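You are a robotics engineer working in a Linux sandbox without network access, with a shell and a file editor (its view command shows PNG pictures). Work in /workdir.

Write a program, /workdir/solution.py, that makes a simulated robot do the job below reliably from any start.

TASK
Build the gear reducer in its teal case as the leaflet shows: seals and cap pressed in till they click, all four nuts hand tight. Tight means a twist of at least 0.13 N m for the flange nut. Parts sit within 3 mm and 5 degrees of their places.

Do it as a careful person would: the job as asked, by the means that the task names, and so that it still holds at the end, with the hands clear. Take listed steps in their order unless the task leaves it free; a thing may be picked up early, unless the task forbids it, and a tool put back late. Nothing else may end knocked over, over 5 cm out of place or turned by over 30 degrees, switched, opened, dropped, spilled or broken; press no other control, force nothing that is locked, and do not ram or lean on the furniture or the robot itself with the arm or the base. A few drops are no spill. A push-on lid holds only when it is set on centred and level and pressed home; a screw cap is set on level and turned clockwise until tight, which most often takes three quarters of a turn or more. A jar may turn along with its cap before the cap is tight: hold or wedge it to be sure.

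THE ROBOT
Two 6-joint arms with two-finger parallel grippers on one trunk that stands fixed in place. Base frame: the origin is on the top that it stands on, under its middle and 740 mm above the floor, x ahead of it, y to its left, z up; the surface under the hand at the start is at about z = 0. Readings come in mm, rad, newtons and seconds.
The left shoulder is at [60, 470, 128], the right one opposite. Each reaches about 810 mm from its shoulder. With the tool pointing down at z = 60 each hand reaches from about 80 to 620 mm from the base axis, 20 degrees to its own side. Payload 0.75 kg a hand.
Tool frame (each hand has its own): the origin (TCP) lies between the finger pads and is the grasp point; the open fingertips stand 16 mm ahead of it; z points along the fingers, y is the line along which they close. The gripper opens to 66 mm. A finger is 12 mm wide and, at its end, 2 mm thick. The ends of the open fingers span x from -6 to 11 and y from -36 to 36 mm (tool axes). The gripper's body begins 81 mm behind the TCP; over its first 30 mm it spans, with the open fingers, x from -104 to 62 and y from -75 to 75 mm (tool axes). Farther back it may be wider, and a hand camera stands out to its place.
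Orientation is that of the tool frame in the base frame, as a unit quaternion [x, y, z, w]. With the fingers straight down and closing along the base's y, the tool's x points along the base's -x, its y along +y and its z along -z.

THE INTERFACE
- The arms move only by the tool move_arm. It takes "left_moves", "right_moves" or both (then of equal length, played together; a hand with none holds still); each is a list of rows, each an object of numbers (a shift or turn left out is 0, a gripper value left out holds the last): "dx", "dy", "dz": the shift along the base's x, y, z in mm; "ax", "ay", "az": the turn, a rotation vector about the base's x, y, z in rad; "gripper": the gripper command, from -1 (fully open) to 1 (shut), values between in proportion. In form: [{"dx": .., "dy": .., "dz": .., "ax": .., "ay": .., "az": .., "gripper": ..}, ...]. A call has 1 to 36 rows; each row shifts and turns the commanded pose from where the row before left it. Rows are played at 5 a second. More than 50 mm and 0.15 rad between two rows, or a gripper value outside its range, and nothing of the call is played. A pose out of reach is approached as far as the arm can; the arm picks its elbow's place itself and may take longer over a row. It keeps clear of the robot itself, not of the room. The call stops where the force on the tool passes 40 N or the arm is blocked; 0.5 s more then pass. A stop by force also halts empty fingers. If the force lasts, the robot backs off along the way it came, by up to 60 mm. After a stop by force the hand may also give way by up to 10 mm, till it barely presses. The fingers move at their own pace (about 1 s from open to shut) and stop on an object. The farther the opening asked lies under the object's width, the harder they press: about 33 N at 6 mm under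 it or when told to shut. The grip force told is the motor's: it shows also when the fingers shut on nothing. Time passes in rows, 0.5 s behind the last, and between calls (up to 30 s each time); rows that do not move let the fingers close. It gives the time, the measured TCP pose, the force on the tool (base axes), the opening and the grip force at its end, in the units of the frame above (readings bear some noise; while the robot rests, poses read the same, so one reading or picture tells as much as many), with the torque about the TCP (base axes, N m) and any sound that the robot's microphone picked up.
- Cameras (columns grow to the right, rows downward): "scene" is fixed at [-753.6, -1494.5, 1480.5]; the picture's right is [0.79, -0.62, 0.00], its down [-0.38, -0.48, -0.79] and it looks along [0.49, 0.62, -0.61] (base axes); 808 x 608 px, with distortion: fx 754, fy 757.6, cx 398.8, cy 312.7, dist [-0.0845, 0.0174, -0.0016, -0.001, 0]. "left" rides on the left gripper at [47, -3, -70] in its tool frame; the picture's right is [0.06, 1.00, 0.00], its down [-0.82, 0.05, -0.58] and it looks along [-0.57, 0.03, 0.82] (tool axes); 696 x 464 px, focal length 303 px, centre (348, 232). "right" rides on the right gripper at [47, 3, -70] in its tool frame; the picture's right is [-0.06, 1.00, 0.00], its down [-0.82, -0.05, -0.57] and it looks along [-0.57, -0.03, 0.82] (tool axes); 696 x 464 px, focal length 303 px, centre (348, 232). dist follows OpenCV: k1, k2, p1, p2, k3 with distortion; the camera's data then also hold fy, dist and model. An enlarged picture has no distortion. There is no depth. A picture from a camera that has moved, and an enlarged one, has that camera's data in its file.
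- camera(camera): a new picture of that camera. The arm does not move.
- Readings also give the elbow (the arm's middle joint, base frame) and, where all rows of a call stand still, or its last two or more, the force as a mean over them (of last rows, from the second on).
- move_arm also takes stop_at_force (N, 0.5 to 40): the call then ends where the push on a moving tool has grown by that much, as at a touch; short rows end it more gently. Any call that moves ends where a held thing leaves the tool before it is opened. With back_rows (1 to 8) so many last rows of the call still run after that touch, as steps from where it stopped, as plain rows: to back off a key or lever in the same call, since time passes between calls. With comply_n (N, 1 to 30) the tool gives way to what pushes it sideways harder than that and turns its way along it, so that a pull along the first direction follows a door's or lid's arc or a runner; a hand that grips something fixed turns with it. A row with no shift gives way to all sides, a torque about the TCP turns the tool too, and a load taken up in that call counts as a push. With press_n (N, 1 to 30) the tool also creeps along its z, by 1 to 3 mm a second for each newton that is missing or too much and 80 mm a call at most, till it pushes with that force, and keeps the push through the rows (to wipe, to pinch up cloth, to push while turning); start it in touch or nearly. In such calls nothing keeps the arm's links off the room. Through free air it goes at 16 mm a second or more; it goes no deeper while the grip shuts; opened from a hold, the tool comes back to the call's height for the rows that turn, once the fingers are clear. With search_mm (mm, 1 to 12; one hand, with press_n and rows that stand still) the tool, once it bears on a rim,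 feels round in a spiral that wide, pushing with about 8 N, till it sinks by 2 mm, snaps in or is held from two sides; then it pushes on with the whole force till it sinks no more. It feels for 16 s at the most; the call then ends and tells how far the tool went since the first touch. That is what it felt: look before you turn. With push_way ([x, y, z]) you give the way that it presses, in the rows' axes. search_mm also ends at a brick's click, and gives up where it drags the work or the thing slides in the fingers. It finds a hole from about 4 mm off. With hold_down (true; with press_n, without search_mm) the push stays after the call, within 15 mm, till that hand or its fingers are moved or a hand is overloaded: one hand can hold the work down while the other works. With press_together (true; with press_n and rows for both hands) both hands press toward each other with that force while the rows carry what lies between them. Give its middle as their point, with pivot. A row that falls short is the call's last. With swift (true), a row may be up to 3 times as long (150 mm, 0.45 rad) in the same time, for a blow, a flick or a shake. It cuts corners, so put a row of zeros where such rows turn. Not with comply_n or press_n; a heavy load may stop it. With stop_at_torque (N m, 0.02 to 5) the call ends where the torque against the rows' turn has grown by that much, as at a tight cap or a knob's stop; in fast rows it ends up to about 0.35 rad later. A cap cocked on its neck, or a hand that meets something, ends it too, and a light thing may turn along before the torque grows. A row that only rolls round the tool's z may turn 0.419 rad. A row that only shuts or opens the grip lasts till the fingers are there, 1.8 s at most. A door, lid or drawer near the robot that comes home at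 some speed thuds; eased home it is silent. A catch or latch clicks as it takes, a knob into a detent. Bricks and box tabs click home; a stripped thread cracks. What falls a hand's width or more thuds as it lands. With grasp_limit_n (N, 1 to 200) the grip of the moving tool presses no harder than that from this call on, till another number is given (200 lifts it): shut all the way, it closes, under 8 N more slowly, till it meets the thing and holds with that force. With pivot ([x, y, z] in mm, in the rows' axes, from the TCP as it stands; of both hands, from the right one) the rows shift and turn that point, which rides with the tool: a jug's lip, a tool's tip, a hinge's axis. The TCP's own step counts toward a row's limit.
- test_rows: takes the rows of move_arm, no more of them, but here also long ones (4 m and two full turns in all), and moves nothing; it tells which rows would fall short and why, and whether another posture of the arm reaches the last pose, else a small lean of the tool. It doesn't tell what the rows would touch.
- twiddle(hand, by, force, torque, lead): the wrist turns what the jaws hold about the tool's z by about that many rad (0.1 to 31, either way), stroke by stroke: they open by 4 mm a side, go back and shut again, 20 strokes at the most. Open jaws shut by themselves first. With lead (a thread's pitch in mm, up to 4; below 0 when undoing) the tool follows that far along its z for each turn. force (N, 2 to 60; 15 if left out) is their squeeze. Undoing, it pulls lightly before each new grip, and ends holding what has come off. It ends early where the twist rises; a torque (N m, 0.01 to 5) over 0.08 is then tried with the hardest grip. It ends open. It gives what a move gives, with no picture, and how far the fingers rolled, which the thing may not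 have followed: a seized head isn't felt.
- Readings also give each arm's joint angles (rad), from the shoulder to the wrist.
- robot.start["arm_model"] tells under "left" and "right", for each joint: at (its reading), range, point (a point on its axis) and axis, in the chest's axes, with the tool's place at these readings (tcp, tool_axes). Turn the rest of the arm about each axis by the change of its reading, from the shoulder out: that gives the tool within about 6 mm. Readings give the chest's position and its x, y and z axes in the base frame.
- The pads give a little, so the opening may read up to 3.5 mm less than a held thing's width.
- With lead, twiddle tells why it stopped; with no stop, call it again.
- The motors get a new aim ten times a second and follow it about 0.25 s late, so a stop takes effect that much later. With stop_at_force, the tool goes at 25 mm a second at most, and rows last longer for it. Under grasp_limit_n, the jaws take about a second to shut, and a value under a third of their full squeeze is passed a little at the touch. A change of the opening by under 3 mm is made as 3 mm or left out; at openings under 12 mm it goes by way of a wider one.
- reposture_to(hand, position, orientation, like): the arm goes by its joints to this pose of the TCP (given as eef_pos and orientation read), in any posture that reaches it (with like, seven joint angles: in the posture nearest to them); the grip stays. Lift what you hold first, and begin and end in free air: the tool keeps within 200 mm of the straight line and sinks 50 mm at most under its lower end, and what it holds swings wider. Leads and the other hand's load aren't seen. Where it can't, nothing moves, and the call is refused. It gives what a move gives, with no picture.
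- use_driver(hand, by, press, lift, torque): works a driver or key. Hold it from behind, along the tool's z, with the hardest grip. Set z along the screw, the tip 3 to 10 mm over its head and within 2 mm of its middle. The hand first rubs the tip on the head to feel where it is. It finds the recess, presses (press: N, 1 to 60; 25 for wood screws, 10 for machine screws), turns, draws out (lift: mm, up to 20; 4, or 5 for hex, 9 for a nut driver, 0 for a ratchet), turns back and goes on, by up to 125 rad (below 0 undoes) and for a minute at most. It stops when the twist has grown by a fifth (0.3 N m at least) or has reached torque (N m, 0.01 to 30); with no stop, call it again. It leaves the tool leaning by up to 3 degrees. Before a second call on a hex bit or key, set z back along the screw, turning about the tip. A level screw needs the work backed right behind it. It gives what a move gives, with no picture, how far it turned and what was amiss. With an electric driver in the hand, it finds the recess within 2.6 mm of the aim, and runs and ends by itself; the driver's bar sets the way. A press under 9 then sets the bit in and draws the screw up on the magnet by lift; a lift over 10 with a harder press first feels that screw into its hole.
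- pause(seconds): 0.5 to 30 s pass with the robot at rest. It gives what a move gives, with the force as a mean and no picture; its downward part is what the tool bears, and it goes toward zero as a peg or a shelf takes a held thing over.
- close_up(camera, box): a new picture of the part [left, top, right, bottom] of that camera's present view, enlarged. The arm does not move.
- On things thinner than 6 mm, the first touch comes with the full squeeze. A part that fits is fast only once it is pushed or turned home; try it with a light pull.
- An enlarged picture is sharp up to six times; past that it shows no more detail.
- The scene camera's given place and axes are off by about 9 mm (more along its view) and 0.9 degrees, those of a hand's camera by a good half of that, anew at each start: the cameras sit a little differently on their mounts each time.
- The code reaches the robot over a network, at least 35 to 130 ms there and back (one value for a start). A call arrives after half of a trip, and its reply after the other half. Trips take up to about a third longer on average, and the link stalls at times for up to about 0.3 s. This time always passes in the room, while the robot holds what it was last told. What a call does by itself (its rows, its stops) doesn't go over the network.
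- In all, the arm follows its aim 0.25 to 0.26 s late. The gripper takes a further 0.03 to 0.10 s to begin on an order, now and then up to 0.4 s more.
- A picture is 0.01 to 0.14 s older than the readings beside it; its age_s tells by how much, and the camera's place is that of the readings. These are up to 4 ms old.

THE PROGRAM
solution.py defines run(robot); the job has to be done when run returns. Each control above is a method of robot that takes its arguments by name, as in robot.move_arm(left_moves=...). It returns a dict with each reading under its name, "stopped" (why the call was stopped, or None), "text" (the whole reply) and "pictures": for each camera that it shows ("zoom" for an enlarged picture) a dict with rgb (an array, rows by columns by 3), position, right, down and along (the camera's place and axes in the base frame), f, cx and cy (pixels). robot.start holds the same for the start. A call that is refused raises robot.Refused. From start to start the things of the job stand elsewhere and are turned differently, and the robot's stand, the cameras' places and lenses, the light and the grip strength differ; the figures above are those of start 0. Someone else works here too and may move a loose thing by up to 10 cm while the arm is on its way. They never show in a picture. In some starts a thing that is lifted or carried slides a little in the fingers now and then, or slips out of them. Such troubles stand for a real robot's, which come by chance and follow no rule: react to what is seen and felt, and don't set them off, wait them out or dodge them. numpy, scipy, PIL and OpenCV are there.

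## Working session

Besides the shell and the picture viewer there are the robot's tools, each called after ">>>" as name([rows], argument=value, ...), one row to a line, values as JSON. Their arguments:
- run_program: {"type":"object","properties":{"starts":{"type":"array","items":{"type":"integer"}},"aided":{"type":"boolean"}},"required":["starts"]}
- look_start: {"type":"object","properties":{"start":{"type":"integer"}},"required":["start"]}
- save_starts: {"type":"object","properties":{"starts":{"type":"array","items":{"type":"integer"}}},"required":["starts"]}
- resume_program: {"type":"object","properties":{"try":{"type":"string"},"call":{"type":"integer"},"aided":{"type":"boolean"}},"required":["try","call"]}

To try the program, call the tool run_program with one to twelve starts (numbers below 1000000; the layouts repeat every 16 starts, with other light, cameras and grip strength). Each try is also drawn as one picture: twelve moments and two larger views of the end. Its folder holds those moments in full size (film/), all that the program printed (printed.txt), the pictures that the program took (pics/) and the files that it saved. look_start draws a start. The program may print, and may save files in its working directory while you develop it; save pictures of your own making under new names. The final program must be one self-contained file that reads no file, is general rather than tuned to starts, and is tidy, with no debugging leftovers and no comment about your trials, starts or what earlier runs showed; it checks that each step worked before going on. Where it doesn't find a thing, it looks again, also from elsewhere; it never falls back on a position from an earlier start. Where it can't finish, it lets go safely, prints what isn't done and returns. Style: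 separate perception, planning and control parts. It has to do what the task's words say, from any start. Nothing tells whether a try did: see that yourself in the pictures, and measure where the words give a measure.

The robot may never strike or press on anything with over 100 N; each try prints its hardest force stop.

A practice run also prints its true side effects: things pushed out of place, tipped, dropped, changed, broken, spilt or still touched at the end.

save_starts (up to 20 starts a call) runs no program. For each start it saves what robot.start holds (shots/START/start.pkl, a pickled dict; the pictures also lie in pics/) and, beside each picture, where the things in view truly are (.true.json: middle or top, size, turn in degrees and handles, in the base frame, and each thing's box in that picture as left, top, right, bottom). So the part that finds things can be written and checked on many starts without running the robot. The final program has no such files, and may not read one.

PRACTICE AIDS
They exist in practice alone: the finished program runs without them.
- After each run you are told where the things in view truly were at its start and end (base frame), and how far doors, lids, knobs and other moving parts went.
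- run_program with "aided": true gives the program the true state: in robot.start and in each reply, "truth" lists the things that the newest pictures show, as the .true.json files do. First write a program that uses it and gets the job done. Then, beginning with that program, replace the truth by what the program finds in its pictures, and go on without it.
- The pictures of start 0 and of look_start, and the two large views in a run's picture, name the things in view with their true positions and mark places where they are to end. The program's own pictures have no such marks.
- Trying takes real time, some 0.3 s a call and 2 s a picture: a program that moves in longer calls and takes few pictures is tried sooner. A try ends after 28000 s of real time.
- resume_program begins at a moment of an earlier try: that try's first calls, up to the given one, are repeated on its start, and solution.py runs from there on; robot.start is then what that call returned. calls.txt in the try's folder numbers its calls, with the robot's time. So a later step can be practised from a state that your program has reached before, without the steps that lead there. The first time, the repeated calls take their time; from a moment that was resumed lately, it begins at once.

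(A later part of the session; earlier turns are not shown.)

```bash
cd /workdir; cat src/d_shapes.py src/d_zparts.py
```

```text
# ======================================================================================
# GEOMETRY: the case and the hand
# ======================================================================================

# The case's frame lies on the table under the layshaft, with y towards the input shaft.
OUTPUT, LAY, INPUT = -58.0, 0.0, 48.0
PLATE_TOP, FLOOR, RIM, STUD_TOP = 8.07, 23.87, 67.2, 103.0
PLATE = np.array([[-83.4, -134.3, 0], [83.4, -134.3, 0], [83.4, 108, 0], [-83.4, 108, 0]])
INSIDE, OUTSIDE = Oval(-57.73, 51.36, 47.77, 37.08), Oval(-57.73, 57.72, 47.77, 44.4)
STUDS = np.array([[-63.65, -57.6], [63.65, -57.6], [-50.85, 43.95], [50.85, 43.95]])
POCKETS = {OUTPUT: 24.37, LAY: 18.12, INPUT: 18.12}


def from_studs(points):
    return np.linalg.norm(points[..., None, :2] - STUDS, axis=-1).min(-1)


def in_case_wall(points):
    studs = from_studs(points)
    wall = (INSIDE.distance(points) > 0) & (OUTSIDE.distance(points) < 0) | (studs < 11)
    return wall & (points[..., 2] < RIM - 0.5) | (studs < 5) & (points[..., 2] < STUD_TOP)


def plate_outline(eye):
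    pieces = []
    for start, end in zip(PLATE, np.roll(PLATE, -1, 0)):
        outward, count = np.cross(unit(end - start), Z), int(length(end - start) / 6)
        foot = segment(start, end, outward, BRIGHTER, count // 2)
        pieces += [segment(start + PLATE_TOP * Z, end + PLATE_TOP * Z, outward, WARMER, count), foot[foot.faces(eye, 0.25)]]
    return Outline.join(pieces)


def rim_outline():
    outside = OUTSIDE.outline(RIM, LESS_RED)
    pieces = [INSIDE.outline(RIM, REDDER), outside[from_studs(outside.points) > 18]]
    for stud in STUDS:
        outward = 0 if stud[0] > 0 else np.pi
        pieces.append(arc(11.12, RIM, LESS_RED, 8, stud, (outward - 1.4, outward + 1.4)))
    return Outline.join(pieces)


def empty_case(eye):
    pockets = [arc(radius, FLOOR, REDDER, 36, (0, y)) for y, radius in POCKETS.items()]
    outline = Outline.join(pockets + [rim_outline(), plate_outline(eye)])
    return outline[in_sight(outline.points, eye, in_case_wall)]


# A finger in the tool's frame, with y counted from its pad: the corners of its tip and of its root.
TIP, PAD = 16.0, 3.0
FINGER = np.array([[8.3, 0, TIP], [-1.7, 0, TIP], [8.3, 1.57, TIP], [-15.7, 3.94, -20], [13.6, 22.3, -20]])


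def finger_outline(opening):
    pieces = []
    for side in (1, -1):
        near, far, back, far_root, near_root = (FINGER + opening / 2 * Y) * (1, side, 1)
        pieces += [segment(near, far, -side * Y, BRIGHTER, 14),
                   segment(far + 0.05 * (far_root - far), far_root, -side * Y, BRIGHTER, 20),
                   segment(back + 0.03 * (near_root - back), back + 0.6 * (near_root - back), X + Z, BRIGHTER, 20),
                   segment(near + 0.5 * side * Y, near + 1.3 * side * Y, X + Z, BRIGHTER, 3)]
    return Outline.join(pieces)


def finger_hulls(opening):
    """Corners of the two fingers as far back as the camera sees them."""
    corners = np.vstack([FINGER, [[-1.7, 1.6, TIP], [11, 0, -45], [17, 40, -50], [-24, 4, -45], [-26, 42, -50]]])
    return [(corners + opening / 2 * Y) * (1, side, 1) for side in (1, -1)]

# ======================================================================================
# GEOMETRY: the parts
# ======================================================================================


class Prism:
    """An upright piece of a thing, between the heights low and high."""

    def distance(self, points, footed=False):
        """Signed distance from the piece. A footed piece reaches down to the table."""
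        along = points[..., 2] - self.high
        return from_block(self.across(points), along if footed else np.maximum(along, self.low - points[..., 2]))

    def corners(self):
        return np.vstack([self.border() + z * Z for z in (self.low, self.high)])


@dataclass
class Tube(Prism):
    """A round piece. A drawn tube's flanks belong to the part's outline."""
    inner: float
    outer: float
    low: float
    high: float
    centre: tuple = (0.0, 0.0)
    drawn: bool = True

    def across(self, points):
        radius = np.hypot(points[..., 0] - self.centre[0], points[..., 1] - self.centre[1])
        return np.maximum(radius - self.outer, self.inner - radius if self.inner else -np.inf)

    def border(self):
        return arc(self.outer, 0, ANY, 24, self.centre).points


@dataclass
class Block(Prism):
    half: tuple
    low: float
    high: float
    centre: tuple = (0.0, 0.0)
    drawn = False

    def across(self, points):
        return from_block(*np.moveaxis(abs(points[..., :2] - self.centre) - self.half, -1, 0))

    def border(self):
        return np.c_[np.array([[1, 1], [-1, 1], [-1, -1], [1, -1]]) * self.half + self.centre, np.zeros(4)]


class Wedge(Block):
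    """A block whose top slopes down to the table on the side of -x."""

    def distance(self, points, footed=False):
        run = points[..., 0] - self.centre[0] + self.half[0]
        slope = np.arctan2(self.high, 2 * self.half[0])
        return np.maximum(super().distance(points, footed), (points[..., 2] - 3) * np.cos(slope) - run * np.sin(slope))


@dataclass
class Wall(Prism):
    """A piece that follows the case's wall."""
    low: float
    high: float
    drawn = False

    def across(self, points):
        return np.maximum(OUTSIDE.distance(points), -INSIDE.distance(points))

    def border(self):
        return OUTSIDE.outline(0, ANY, 8).points


@dataclass(frozen=True)
class Grip:
    """Where the pads close on a part: between two heights, on something of this width."""
    width: float
    low: float
    high: float
    aside: float = 0.0          # how far the pads' middle lies off the centre, along their line
    centre: tuple = (0.0, 0.0)
    facings: tuple = ()         # in the part's frame; any will do if none is given
    room: float = 7.0           # the gap on each side before the fingers close
    ease: float = 7.0           # the gap on each side after they have let go
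    toll: float = 0.0           # how much less it is liked than the usual grip


@dataclass(eq=False)
class Part:
    """A kind of thing. Its frame lies in its underside, on its axis."""
    name: str
    pieces: list
    edges: list = ()
    grips: list = ()
    swatches: list = ()         # (colour, points) as seen from above
    fold: int = 0               # how often its outline repeats in a turn; 0 if it is round
    tumbles: tuple = ()         # the angles at which it lies when it has fallen over
    side_grips: list = ()       # further grips for when it has fallen over
    matt: bool = False          # whether its sides look darker than its top

    def __post_init__(self):
        self.hull = np.vstack([piece.corners() for piece in self.pieces])
        self.height = float(self.hull[:, 2].max())
        self.radius = float(np.hypot(*self.hull[:, :2].T).max())

    def distance(self, points, footed=False):
        return np.min([piece.distance(points, footed) for piece in self.pieces], axis=0)

    def resting(self, tilt, spin):
        """The part's pose on the table, with its top fallen by this tilt towards this direction."""
        axes = turn(spin * Z) @ turn(tilt * Y)
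        return pose(-(self.hull @ axes[2]).min() * Z, axes)

    def __call__(self, eye):
        """The part's edges that an eye can see."""
        sides = [flanks(tube.outer, tube.low + 1, tube.high - 1, eye, ANY, int(tube.high - tube.low) // 2, tube.centre)
                 for tube in self.pieces if tube.drawn and tube.high - tube.low > 5]
        edges = Outline.join(self.edges)
        outline = Outline.join([edges.shaded(eye) if self.matt else edges] + sides)
        return outline[in_sight(outline.points, eye, lambda points: self.distance(points) < -0.4)]


def ring(radius, z, centre=(0, 0)):
    return arc(radius, z, ANY, 12, centre).points


def grid(xs, ys, z):
    return np.array([[x, y, z] for x in xs for y in ys], float)


def teeth(count, root, tip, z):
    """The tooth flanks on a gear's face, with a gap on the x axis."""
    pieces = []
    for angle in (np.arange(count) + 0.5) * 2 * np.pi / count:
        for side in (1, -1):
            pieces.append(segment([root + 0.8, 1.6 * side, z], [tip - 0.5, 0.7 * side, z], side * Y, ANY, 2)
                          .placed(pose(axes=turn(angle * Z))))
    return Outline.join(pieces)


def hexagon(across, z):
    sides = [segment([across / 2, -across * 0.25, z], [across / 2, across * 0.25, z], X, ANY, 6)]
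    return Outline.join([sides[0].placed(pose(axes=turn(k * np.pi / 3 * Z))) for k in range(6)])


def wall_grips(bore, outer, height):
    """Grips on a ring with one finger in its bore, where it must not jam when it opens."""
    chord = np.sqrt(bore ** 2 - 6 ** 2)
    return [Grip(outer - chord, height - 5, height, side * (outer + chord) / 2,
                 room=min(7.0, chord - 0.8), ease=min(7.0, chord - 2.6), toll=6) for side in (1, -1)]


def bearing(name, bore, inner_ring, outer_ring, outer, height):
    return Part(name, [Tube(bore, outer, 0, height, drawn=False)],
                [arc(inner_ring, height - 0.45, REDDER), arc(outer_ring, height - 0.45, LESS_RED, 60),
                 arc(outer, height - 0.6, ANY, 30), arc(bore, height - 0.6, ANY, 20)],
                [Grip(2 * outer, height - 6, height)] + wall_grips(bore, outer, height),
                [("red", ring((inner_ring + outer_ring) / 2, height)), ("not red", ring(bore - 3, height)),
                 ("table", ring(outer + 9, 0))])


def seal(name, bore, outer):
    return Part(name, [Tube(bore, outer, 0, 8)],
                [arc(outer, 7, ANY, 60), arc(outer, 0.8, ANY, 60), arc(bore, 7, ANY, 30), arc(bore, 0.8, ANY, 30)],
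                [Grip(2 * outer, 3, 8)] + wall_grips(bore, outer, 8),
                [("black", ring(outer - 5, 8)), ("not black", ring(bore - 5, 4)), ("table", ring(outer + 7, 0))])


SMALL_BEARING = bearing("small bearing", 7.55, 10.1, 15.05, 17.5, 11)
LARGE_BEARING = bearing("large bearing", 12.55, 15.25, 20.65, 23.5, 12)
SMALL_SEAL, LARGE_SEAL = seal("small seal", 7.65, 19), seal("large seal", 12.65, 25)

CAP = Part("cap", [Tube(0, 19, 0, 8)], [arc(19, 7, ANY, 60), arc(19, 0.6, LESS_YELLOW, 60)], [Grip(38, 3, 8)],
           [("yellow", ring(14, 8)), ("not rough", ring(5, 8)), ("table", ring(26, 0))])

SLEEVE = Part("sleeve", [Tube(12.7, 16.1, 0, 16.5, drawn=False)],
              [arc(16.1, 15.7, ANY, 60), arc(12.7, 15.7, ANY, 50), arc(16.1, 0.5, ANY, 30)],
              [Grip(32.2, 6, 16.5)] + wall_grips(12.7, 16.1, 16.5),
              [("rough", ring(14.5, 14)), ("dim", ring(7, 8)), ("not rough", ring(2, 8)), ("table", ring(26, 0))])

NUT = Part("nut", [Tube(5.2, 10.4, 0, 2.5), Tube(5.2, 8.5, 2.5, 12, drawn=False)],
           [hexagon(16.4, 11.6), arc(5.9, 11.6, BRIGHTER, 30), arc(10.55, 1.8, ANY, 40)],
           [Grip(17, 4, 12, facings=tuple(np.pi / 6 + np.arange(6) * np.pi / 3), room=6),
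            Grip(18, 4, 12, room=5, toll=7)],
           [("grey", ring(7, 12)), ("rough", ring(5, 12)), ("dim", ring(1.5, 12)), ("table", ring(19, 0))], fold=6)

KEY = Outline.join([segment([14.5, -2.2, 33], [14.5, 2.2, 33], X, ANY, 8)]
                   + [segment([12.5, 2.65 * side, 33], [14.2, 2.65 * side, 33], side * Y, ANY, 8) for side in (1, -1)]
                   + [segment([14.55, 2.65 * side, 18], [14.55, 2.65 * side, 31], side * Y, ANY, 8) for side in (1, -1)])
HOLLOW_SHAFT = Part("hollow shaft", [Tube(8, 12.25, 14, 88), Tube(8, 15.5, 11.5, 14), Tube(8, 12.25, 0, 11.5)],
                    [arc(7.85, 86.8, BRIGHTER, 40), arc(12.25, 86.7, ANY, 50), arc(15.5, 13.4, ANY, 50), arc(12.25, 1, ANY, 30)],
                    [Grip(24.5, 68, 88)],
                    [("rough", ring(9, 88)), ("grey", ring(10, 88)), ("dim", ring(3, 88)), ("not table", ring(5, 70)), ("not table", ring(14, 12))],
                    tumbles=(rad(92.5),), side_grips=[Grip(24.5, 74, 84), Grip(24.5, 42, 52)])

PINION = Part("input pinion",
              [Tube(0, 7.25, 57.5, 104), Tube(0, 10, 48, 57.5), Tube(0, 11.5, 30, 48, drawn=False),
               Tube(0, 10, 10.5, 30), Tube(0, 7.25, 0, 10.5), Tube(14.5, 15.8, 30, 48)],
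              [arc(7.25, 103.2, ANY, 30), arc(10, 56.7, ANY, 30), arc(10, 48, ANY, 20), arc(10, 11.2, ANY, 20),
               arc(7.25, 1, ANY, 20), teeth(14, 11.5, 16, 48)],
              [Grip(14.5, 82, 104)],
              [("grey", ring(3, 104)), ("not grey", ring(22, 104)), ("rough", ring(13, 48)), ("grey", ring(12, 48)),
               ("not rough", ring(27, 42))],
              fold=14, tumbles=(rad(98),),
              side_grips=[Grip(14.5, 90, 98), Grip(14.5, 62, 72), Grip(31, 34, 44, toll=2), Grip(20, 14, 24, toll=4)])

LAYSHAFT = Part("layshaft",
                [Tube(0, 7.25, 57.5, 68), Tube(0, 10, 46, 57.5), Tube(0, 33, 34, 46, drawn=False), Tube(0, 15, 13, 34),
                 Tube(0, 10, 10.5, 13), Tube(0, 7.25, 0, 10.5), Tube(35, 35.8, 34, 46)],
                [arc(7.25, 66.8, ANY, 24), arc(9.7, 57.4, ANY, 24), arc(27, 45.7, BRIGHTER, 60), arc(13, 45.7, ANY, 30),
                 arc(7.25, 1, ANY, 20), teeth(34, 31.3, 35.8, 45.7)],
                [Grip(20, 47.5, 57.5)],
                [("grey", ring(21, 46)), ("rough", ring(34, 44)), ("table", ring(50, 30))], fold=34, tumbles=(rad(50),),
                side_grips=[Grip(14.5, 59.5, 68, toll=6)])

KEYWAY = Outline.join([segment([16.2, -3.3, 26], [16.2, 3.3, 26], X, ANY, 10)]
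                      + [segment([13, 3.9 * side, 26], [15.8, 3.9 * side, 26], side * Y, ANY, 6) for side in (1, -1)])
WHEEL = Part("wheel", [Tube(12.6, 19.2, 0, 26, drawn=False), Tube(12.6, 45.5, 0, 9, drawn=False), Tube(36.2, 45.5, 0, 12)],
             [arc(13.1, 26, ANY, 40, span=(0.4, 2 * np.pi - 0.4)), arc(18.9, 26, ANY, 50), arc(36.2, 12, ANY, 80),
              arc(41.1, 12, ANY, 44, span=(-np.pi / 44, 87 * np.pi / 44)), teeth(44, 40.7, 45, 12)],
             [Grip(38.4, 14.5, 26)],
             [("bronze", ring(29, 12)), ("rough", ring(43, 12)), ("dim", ring(5, 20)), ("table", ring(56, 0))],
             fold=44)


def between_ears(oval, z):
    outline = oval.outline(z, ANY)
    return outline[from_studs(outline.points) > 17]


# For each boss of the cover: its place and the radii of its opening, its mouth and its outside.
BOSSES = [(-57.75, 17.0, 25.55, 28.45), (0.0, 11.5, 19.15, 22.85), (47.7, 11.5, 19.15, 22.85)]
EAR_TOP, BOSS_TOP = 16.0, 23.0
COVER_SIDE = between_ears(Oval(-57.6, 58.05, 47.55, 44.2), 6.3)
COVER = Part("cover",
             [Tube(mouth, outer, 6, BOSS_TOP, (0, y), drawn=False) for y, _, mouth, outer in BOSSES]
             + [Tube(5.5, 10.9, 0, EAR_TOP, tuple(stud), drawn=False) for stud in STUDS]
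             + [Tube(opening, radius, 0, 6, (0, y), drawn=False) for (y, opening, _, _), radius in zip(BOSSES, (57.5, 50, 44))],
             [arc(mouth, BOSS_TOP, DARKER, 36, (0, y)).as_hole() for y, _, mouth, _ in BOSSES]
             + [arc(outer, BOSS_TOP, DARKER, 36, (0, y)) for y, _, _, outer in BOSSES]
             + [arc(5.43, EAR_TOP, ANY, 20, stud).as_hole() for stud in STUDS]
             + [arc(10.85, EAR_TOP, ANY, 24, stud) for stud in STUDS] + [COVER_SIDE],
             [Grip(45.6, 9, 23, facings=(np.pi / 2, -np.pi / 2), room=6)],
             [("teal", OUTSIDE.grown(-6).outline(4, ANY, 4).points), ("not teal", COVER_SIDE.points[::6] * (1.15, 1.07, 0)),
              ("teal", np.vstack([ring(8, 14, stud)[::2] for stud in STUDS]))], fold=1, matt=True)

GASKET = Part("gasket",
              [Tube(5.6, 11.3, 0, 2, tuple(stud)) for stud in STUDS] + [Wall(0, 2)],
              [between_ears(Oval(-57.1, 58.25, 47.73, 44.4), 2), Oval(-57.66, 50.72, 48.4, 36.6).outline(2, ANY).as_hole()]
              + [arc(5.42, 2, ANY, 24, stud).as_hole() for stud in STUDS]
              + [arc(11.48, 2, ANY, 16, stud, np.pi * (stud[0] < 0) + np.array([-1.3, 1.3])) for stud in STUDS],
              [Grip(7.5, low, 2, centre=(side * 46.9, 4.0), toll=toll,
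                    facings=(side * OUTSIDE.taper + np.pi / 2, side * OUTSIDE.taper - np.pi / 2))
               for low, toll in ((-3, 0), (0.1, 20)) for side in (1, -1)],
              [("green", OUTSIDE.grown(-3.3).outline(2, ANY, 6).points + 5 * Z), ("not green", ring(25, 7)),
               ("green", np.vstack([ring(8, 7, stud)[::2] for stud in STUDS]))], fold=1, matt=True)

CASE = Part("case",
            [Block((83.4, 121.15), 0, PLATE_TOP, (0, -13.15)), Wall(0, RIM)]
            + [Tube(0, 11.1, 0, RIM, tuple(stud), drawn=False) for stud in STUDS]
            + [Tube(0, 4.9, RIM, STUD_TOP, tuple(stud)) for stud in STUDS],
            [arc(radius, FLOOR, REDDER, 36, (0, y)) for y, radius in POCKETS.items()] + [rim_outline()])
MAST = Part("mast", [Tube(0, 55, 0, 40), Tube(0, 35, 0, 600)])
PEDESTAL = Part("arm's foot", [Tube(0, 108, 0, 22), Tube(0, 65, 0, 170)])
RACK_FLOOR = 4.0
RACK = Part("rack", [Block((27, 103), 0, 14)], fold=2,
            swatches=[("pale", grid((-18, 18), range(-90, 91, 20), 12)), ("not pale", grid((-34, 34), range(-90, 91, 20), 12)),
                      ("not pale", grid((-15, 0, 15), (-112, 112), 12))])
TRAY = Part("tray", [Block((80, 78), 0, 3, (0, -13))] + [Block((80, 4), 0, 10, (0, y)) for y in (-85, -11, 59)])
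LEAFLET = Part("leaflet", [Wedge((58, 213), 0, 275, (57, 0))], fold=1,
               swatches=[("pale", grid((4,), range(-200, 201, 25), 6)), ("not table", grid((20, 40), range(-200, 201, 50), 30)),
                         ("table", grid((-8,), range(-200, 201, 25), 0)), ("table", grid((0, 12), (-226, 226), 0))])


@dataclass(eq=False)
class Item:
    """A thing and where it is."""
    part: Part
    pose: np.ndarray

    @property
    def place(self):
        return self.pose[:3, 3]

    @property
    def middle(self):
        return carry(self.pose, self.part.height / 2 * Z)

    @property
    def grips(self):
        return self.part.grips if self.upright else [*self.part.grips, *self.part.side_grips]

    @property
    def hull(self):
        return carry(self.pose, self.part.hull)

    @property
    def footprint(self):
        return cv2.convexHull(self.hull[:, :2].astype(np.float32))

    @property
    def upright(self):
        return lean_of(self.pose) < rad(20)

    def distance(self, points, footed=False):
        return self.part.distance(carry(inverse(self.pose), points), footed and self.upright)

    def outline(self, eye):
        return self.part(carry(inverse(self.pose), eye)).placed(self.pose)


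class Bench:
    """Everything on the table."""

    def __init__(self, case, fixtures):
        self.case, self.fixtures, self.loose, self.fitted = Item(CASE, case), fixtures, [], []
        self.bare_spots = []        # (place, radius) of patches of bare table

    def things(self, ignore=()):
        return [item for item in [self.case] + self.fixtures + self.fitted + self.loose if item not in ignore]

    def fitted_one(self, part):
        return next((item for item in self.fitted if item.part is part), None)

    def on_case(self, item):
        return item.place[2] > PLATE_TOP + 4 and self.case.part.pieces[0].across(carry(inverse(self.case.pose), item.place)) < 0

    def grounds(self, part, frame):
        """The heights of what a part may rest on at this place."""
        if part is GASKET:
            return TRAY.height, 0.0
        in_rack = any(item.part is RACK and item.distance(frame[:3, 3], footed=True) < -8 for item in self.fixtures)
        return (RACK_FLOOR if in_rack and part.tumbles and lean_of(frame) < rad(20) else 0.0,)

    def has_room_for(self, item):
        """Whether a part's place is not taken by something else."""
        bearers = (TRAY,) if item.part is GASKET else (RACK,) if item.place[2] > 0 and item.upright else ()
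        own = item.footprint
        others = [other.footprint for other in self.things([item]) if other.part not in bearers]
        return all(cv2.intersectConvexConvex(own, other)[0] < 0.3 * min(cv2.contourArea(own), cv2.contourArea(other))
                   for other in others)

    def free_spots(self, item):
        """Places on the table with room around them for a part."""
        radius = np.linalg.norm((item.hull - item.middle)[:, :2], axis=1).max()
        clearance = self.clearance([item], radius + 22)
        return [place for place, bare in self.bare_spots if bare > radius and clearance(place[None]) >= radius + 22]

    def clearance(self, ignore=(), enough=12.0):
        """A function that tells how near points come to anything on their way down from above."""
        boxes = [(item, item.hull[:, :2].min(0) - enough, item.hull.max(0) + enough) for item in self.things(ignore)]

        def nearest(points):
            least, low, high = enough, points.min(0), points.max(0)
            for item, start, end in boxes:
                if (high[:2] > start).all() and (low < end).all():
                    near = points[(points[:, :2] > start).all(1) & (points < end).all(1)]
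                    least = min(least, item.distance(near, footed=True).min(initial=enough))
            return least
        return nearest

    def covers(self, points, eye, ignore=()):
        """Whether the case or its parts stand between points and an eye."""
        items = [item for item in [self.case] + self.fitted if item not in ignore]

        def solid(probes):
            inside = np.zeros(probes.shape[:-1], bool)
            for item in items:
                near = ((probes > item.hull.min(0)) & (probes < item.hull.max(0))).all(-1)
                inside[near] |= item.distance(probes[near]) < -0.4
            return inside
        return ~in_sight(points, eye, solid)

    def uncovered(self, item):
        """The shape of a fitted part without the edges that the rest of the assembly covers."""
        def shape(eye):
            outline = item.part(eye)
            return outline[~self.covers(carry(item.pose, outline.points), carry(item.pose, eye), ignore=[item])]
        return shape

    def assembly(self, eye):
        """The edges of the case and its parts that an eye sees, as a shape in the case's frame."""
        into_case = inverse(self.case.pose)
        outline = Outline.join([item.outline(eye) for item in [self.case] + self.fitted])
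        closed = RIM + 3.5 if self.fitted_one(COVER) else RIM + 0.5 if self.fitted_one(GASKET) else 0
        outline = Outline.join([outline[outline.points[:, 2] > closed],
                                plate_outline(carry(into_case, eye)).placed(self.case.pose)])
        outline = outline[~self.covers(outline.points, eye)].placed(into_case)
        return lambda _eye: outline
```

```bash
cd /workdir; cat src/k_hand.py src/l_cell.py
```

```text
# ======================================================================================
# CONTROL: the arms
# ======================================================================================

ROW_KEYS = ("dx", "dy", "dz", "ax", "ay", "az")
WIDEST = 66.0
FINGERTIPS = np.array([PAD, 0, TIP])
# How widely each joint's resting place scatters from move to move.
SCATTER = np.array([1.7, 1.5, 4.0, 1.9, 3.5, 2.4]) / 1000
# Joint steps too small to be worth starting: the other joints make up for them.
STICKING = np.array([0.4, 13.0, 1.0, 1.0, 0.8, 1.5]) / 1000


class Trouble(Exception):
    """Something did not work as it should, and may be tried again."""


class Missing(Trouble):
    """A part is not where it was thought to be."""


class Slipped(Trouble):
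    """A part has left the fingers."""


class Hopeless(Exception):
    """The job cannot be finished."""


def joint_play(arm, q):
    """Half the play that friction leaves between each joint and its command."""
    span = length((arm.tool(q)[:3, 3] - arm.shoulder)[:2])
    return np.array([2.6, 2 + 0.03 * span, 6.5, 3.2, 2.5, 2.4]) / 1000


class Link:
    """The robot with its newest readings and a count of the clicks that it has heard."""

    def __init__(self, robot):
        self.robot, self.readings, self.clicks = robot, robot.start, 0

    def move(self, **arguments):
        """Plays one call. Gives why it was stopped or refused, or None."""
        try:
            self.readings = self.robot.move_arm(**arguments)
        except self.robot.Refused as refusal:
            return f"refused: {refusal}"
        sounds = " ".join(line for line in self.readings["text"].splitlines() if line.startswith("heard"))
        self.clicks += "snap" in sounds or "click" in sounds
        return self.readings["stopped"]

    def picture(self, camera, box=None):
        reply = self.robot.camera(camera=camera) if box is None else self.robot.close_up(camera=camera, box=box)
        return reply["pictures"][camera if box is None else "zoom"]


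class Hand:
    """An arm with its gripper and camera. Its goals are true poses of the tool."""

    def __init__(self, link, side, calibration):
        self.link, self.side, self.calibration = link, side, calibration
        self.arm = calibration.arms[side]
        self.lose_course()
        self.camera = View(link.readings["pictures"][side], side, self.read, self.opening)

    def _reading(self, name):
        return self.link.readings[f"{self.side}_{name}"]

    @property
    def read(self):
        return pose(self._reading("eef_pos"), Rotation.from_quat(self._reading("orientation")).as_matrix())

    @property
    def tool(self):
        return self.calibration.tool(self.side, self.read)

    @property
    def opening(self):
        return self._reading("gripper_width")

    @property
    def force(self):
        return np.array(self._reading("wrist_force"))

    @property
    def torque(self):
        return np.array(self._reading("torque"))

    @property
    def squeeze(self):
        return self._reading("gripper_force")

    # ---- pictures

    def _view(self, picture):
        return self.calibration.place(View(picture, self.side, self.read, self.opening))

    def look(self, points=None):
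        """A picture, enlarged to hold these points if any are given."""
        if points is None:
            return self._view(self.link.picture(self.side))
        camera, size = self.camera, np.array(self.camera.rgb.shape[1::-1])
        camera.pose = self.tool @ self.calibration.mount(camera)
        pixels = np.clip(camera.project(points), 0, size)
        half = size / 2 * np.clip((np.ptp(pixels, axis=0) / size).max(), 1 / 6, 1)
        middle = np.clip((pixels.min(0) + pixels.max(0)) / 2, half, size - half)
        return self._view(self.link.picture(self.side, [int(edge) for edge in np.r_[middle - half, middle + half]]))

    def look_wide(self):
        """All that lies under and ahead of the hand, enlarged twice."""
        height, width = self.camera.rgb.shape[:2]
        return self._view(side_by_side(*(self.link.picture(self.side, [left, 0, left + width // 2, height // 2])
                                         for left in (0, width // 2))))

    # ---- where the joints rest, their scatter apart

    def lose_course(self):
        self.course, self.doubt = self.arm.solve(self.read), np.full(6, 0.02 ** 2)
        self.bearing = np.zeros(6)      # the way that each joint last moved
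        self.sag = np.zeros(6)          # how far each joint's command lies beyond it, play apart

    def correct_course(self):
        """A Kalman step with the readings of a hand that touches nothing."""
        surprise = self.arm.solve(self.read) - self.course
        doubt = np.maximum(self.doubt, surprise ** 2 - 4 * SCATTER ** 2)
        gain = doubt / (doubt + SCATTER ** 2)
        self.course, self.sag, self.doubt = self.course + gain * surprise, self.sag - gain * surprise, doubt * (1 - gain)

    @property
    def aim(self):
        """Where the tool would rest if it touched nothing."""
        return self.calibration.tool(self.side, self.arm.tool(self.course))

    # ---- motions

    def _joint_path(self, goals, pace, point):
        """Joint angles, row by row, along straight legs. A wide turn follows the joints' own way."""
        path, start = [], self.arm.tool(self.course)
        for goal in goals:
            end = self.calibration.reading_for(self.side, goal)
            q_start, q_end = self.arm.solve(start), self.arm.solve(end)
            step, roll = difference(end, start), abs(q_end - q_start)[5]
            count = int(np.ceil(max(length(step[:3]) / pace, max(length(step[3:]), roll) / 0.135, 1e-6)))
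            for share in np.arange(1, count + 1) / count:
                tool = nudged(start, share * step)
                if max(length(step[3:]), roll) > 0.6:
                    tool[:3, :3] = self.arm.tool(q_start + share * (q_end - q_start))[:3, :3]
                path.append(self.arm.solve(within_reach(self.arm, tool, 5, point)))
            start = end
        return path

    def _rows(self, path, point):
        """Rows that lead the joints along a path, taking up their play where they turn back."""
        now, bearing, moving = self.course, self.bearing, np.zeros(6, bool)
        rows, command = [], self.arm.tool(now + self.sag + bearing * joint_play(self.arm, now))
        for q in path:
            going = np.ones(6, bool)
            for joint in (1, 2, 3, 0, 4, 5):
                step = q[joint] - now[joint]
                going[joint] = abs(step) > STICKING[joint] or moving[joint] and step * bearing[joint] > 0
                if not going[joint]:
                    q = self.arm.with_joints_held(q, now, ~going, point)
            bearing = np.where(going, np.sign(q - now), bearing)
            now, moving, last = q, moving | going, command
            command = self.arm.tool(now + self.sag + bearing * joint_play(self.arm, now))
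            step = difference(command, last)
            count = int(np.ceil(max(length(step[:3]) / 49.5, length(step[3:]) / 0.148, 1e-6)))
            rows += [dict(zip(ROW_KEYS, map(float, step / count))) for _ in range(count)]
        self.doubt = self.doubt + (0.025 * length(now - self.course)) ** 2 + (0.25 * SCATTER) ** 2
        self.doubt += (0.15 * (bearing - self.bearing) * joint_play(self.arm, now)) ** 2
        self.course, self.bearing = now, bearing
        return rows

    def play(self, rows, **options):
        """Plays rows. Gives why they were stopped, or None."""
        for first in range(0, len(rows), 36):
            stopped = self.link.move(**{f"{self.side}_moves": rows[first:first + 36]}, **options)
            if stopped:
                self.lose_course()
                if "left the tool" in stopped:
                    raise Slipped(f"the {self.side} hand has lost its part")
                return stopped
        return None

    def move(self, *goals, point=FINGERTIPS, pace=45.0, opening=None, touch=False, **options):
        """Moves through the goals. 'point' rides on the tool and is kept on its course most exactly."""
        rows = self._rows(self._joint_path(goals, pace, point), point) + [{"dz": 0.0}] * 2
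        if opening is not None:
            rows[0]["gripper"] = self._grip_value(opening)
        stopped = self.play(rows, **options)
        if not (stopped or touch):
            self.correct_course()
        return stopped

    def travel(self, goal, level, **options):
        """Goes up to a level, across and down to the goal."""
        ends = [within_reach(self.arm, raised(end, level - end[2, 3])) for end in (self.aim, goal) if end[2, 3] < level - 5]
        if self.move(*ends, goal, **options):
            raise Trouble(f"the {self.side} arm was stopped on its way")

    def rise(self, height):
        """Goes straight up, gently at first."""
        aim = self.aim
        self.move(raised(aim, min(12.0, height)), raised(aim, height), pace=12)

    def settle(self, goal, point=FINGERTIPS, sideways=1.0, upward=1.5, tries=3):
        """Moves in free air until a point that rides on the tool is where the goal puts it."""
        for _ in range(tries):
            miss = carry(goal, point) - carry(self.tool, point)
            if length(miss[:2]) < sideways and abs(miss[2]) < upward:
                return
            self.move(goal, point=point, pace=12)

    def above(self, goal):
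        return (carry(self.tool, FINGERTIPS) - carry(goal, FINGERTIPS))[2]

    def descend(self, goal):
        """Lowers the fingers to where they may touch something. Tells whether they got there."""
        self.move(goal, pace=7, touch=True)
        if 1.0 < abs(self.above(goal)) < 4:
            self.move(raised(goal, -0.8 * self.above(goal)), touch=True)
        return self.above(goal) < 1.8

    def bear_down(self, force):
        """Pushes down harder and harder, up to a force or a click, and eases off."""
        depth, clicks = 0.0, self.link.clicks
        while self.link.clicks == clicks and self.force[2] < force and depth < 1.8 * force:
            step = float(np.clip(0.7 * (force - self.force[2]), 3, 12))
            if self.play([{"dz": -step / 3}] * 3 + [{"dz": 0.0}] * 2):
                return
            depth += step
            note("   bear", depth, self.force, self.tool[:3, 3])
        if depth:
            self.play([{"dz": depth / 4}] * 4)

    @staticmethod
    def _grip_value(opening):
        return float(np.clip(1 - 2 * opening / WIDEST, -1, 1))

    def grip(self, opening):
        """Sets the fingers and waits for them."""
        self.play([{"gripper": self._grip_value(opening)}])
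        return self.opening

# ======================================================================================
# CONTROL: looking round and calibrating
# ======================================================================================

CLEAR_LEVEL = 165.0
# Where each hand stops to look at the bench, and how far it leans forward there.
SWEEPS = {"left": [(380, 140, 0.15), (250, 130, -0.03), (110, 150, -0.1), (250, 340, -0.08), (440, 340, 0.0)],
          "right": [(390, -130, 0.15), (250, -120, -0.03), (110, -140, -0.1), (150, -340, -0.1), (280, -400, -0.05),
                    (380, -290, 0.0), (440, -420, 0.0), (540, -330, 0.15)]}


class Cell:
    """The two hands and what is known of their surroundings."""

    def __init__(self, robot):
        self.link = Link(robot)
        chest = np.array(robot.start["chest position"])
        self.arms = {side: Kinematics(robot.start["arm_model"][side], chest) for side in SIDES}
        self.calibration = Calibration(self.arms)
        self.hands = {side: Hand(self.link, side, self.calibration) for side in SIDES}
        self.active = self.hands["left"]

    @property
    def case(self):
        return self.calibration.case()

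    def park(self, hand):
        """Takes a hand to its own side, out of the other one's way."""
        goal = pose([330, hand.arm.shoulder[1] * 0.88, 260], tool_axes(0))
        if length(difference(goal, hand.tool)[:3]) > 30:
            hand.travel(goal, CLEAR_LEVEL + 30)

    def take(self, side):
        """Gives one hand the bench."""
        self.park(self.hands["left" if side == "right" else "right"])
        self.active = self.hands[side]
        return self.active

    def view_of(self, target, swing):
        """Brings a hand to where its camera looks down on a point."""
        stands = {side: viewpoint(hand, target, max(175.0, 240 - target[2]), swing) for side, hand in self.hands.items()}
        hand = self.take(max(stands, key=lambda side: lean_of(stands[side]) + 0.2 * (side == self.active.side)))
        hand.travel(stands[hand.side], CLEAR_LEVEL - 15)
        hand.grip(WIDEST)
        return hand

    def calibrate_fingers(self, hand):
        for index, opening in enumerate((WIDEST, 48, 32)):
            hand.grip(opening)
            view = hand.look(carry(hand.tool, [[20, -48, TIP], [-30, 48, 0]]))
            fit = fit_fingers(view, 0 if index else 14)
            if fit.share < 0.5 or not self.calibration.learn_fingers(view, fit):
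                raise Hopeless(f"the {hand.side} camera does not show its fingers as expected")

    def sweep(self, hand, variant=0):
        """Pictures of one half of the bench from high up. Each variant looks from other places."""
        views = []
        for x, y, lean in SWEEPS[hand.side]:
            stand = pose([x, y, 290], tool_axes(0, lean))
            if variant:
                other = pose(stand[:3, 3] + 40 * radial(2.4 * variant), tool_axes(0.3 * (-1) ** variant, lean))
                stand = other if reachable(hand.arm, other) else stand
            hand.travel(within_reach(hand.arm, stand), CLEAR_LEVEL, opening=WIDEST)
            views.append(hand.look_wide())
        return views

    def sweep_again(self, variant):
        """New pictures of the whole bench."""
        sides = sorted(SIDES, key=lambda side: side != self.active.side)
        return [view for side in sides for view in self.sweep(self.take(side), variant)]

    def calibrate_arm(self, hand, spins):
        """Looks at the empty case in several postures and learns the arm's errors from it."""
        learned = 0
        postures = [(250, 0, 0), (235, -0.9, 0.1), (250, -0.4, 0.45), (235, 0.9, 0.1), (300, 0.4, -0.15), (225, 0, 0.2)]
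        for distance, swing, lean in postures:
            hand.travel(viewpoint(hand, carry(self.case, [0, -12, 40]), distance, swing, lean), CLEAR_LEVEL - 25)
            view = hand.look()
            if learned:
                start = best_shifts(view, empty_case, self.case, 8, 2)[0]
                fit = fit_shape(view, empty_case, start, spread(10, 3), [4, 3, 2, 1.5, 1, 1])
            else:
                fit = search_case(view, self.case, spins, 60 if len(spins) > 1 else 36)
                if len(spins) > 1 and fit.share > 0.42:
                    self.calibration.rough_case = pose(self.case[:3, 3], turn(heading(fit.pose[:3, 0]) * Z))
            learned += fit.share > 0.42 and self.calibration.learn_case(view, fit)
            note("case", hand.side, round(fit.share, 2), learned)
        if learned < 3:
            raise Hopeless(f"the {hand.side} camera does not find the case")

    def look_round(self):
        """Calibrates both arms and gives pictures of the whole bench."""
        views = []
        for side in SIDES:
            hand = self.take(side)
            views += self.sweep(hand)
            self.calibrate_fingers(hand)
        rough = spot_case([self.calibration.place(view) for view in views])
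        if rough is None:
            raise Hopeless("the case is not in sight")
        self.calibration.rough_case = pose(rough)
        for side, spins in (("right", np.arange(0, 2 * np.pi, rad(15))), ("left", [0.0])):
            hand = self.take(side)
            hand.grip(WIDEST)
            self.calibrate_arm(hand, spins)
        return [self.calibration.place(view) for view in views]
```

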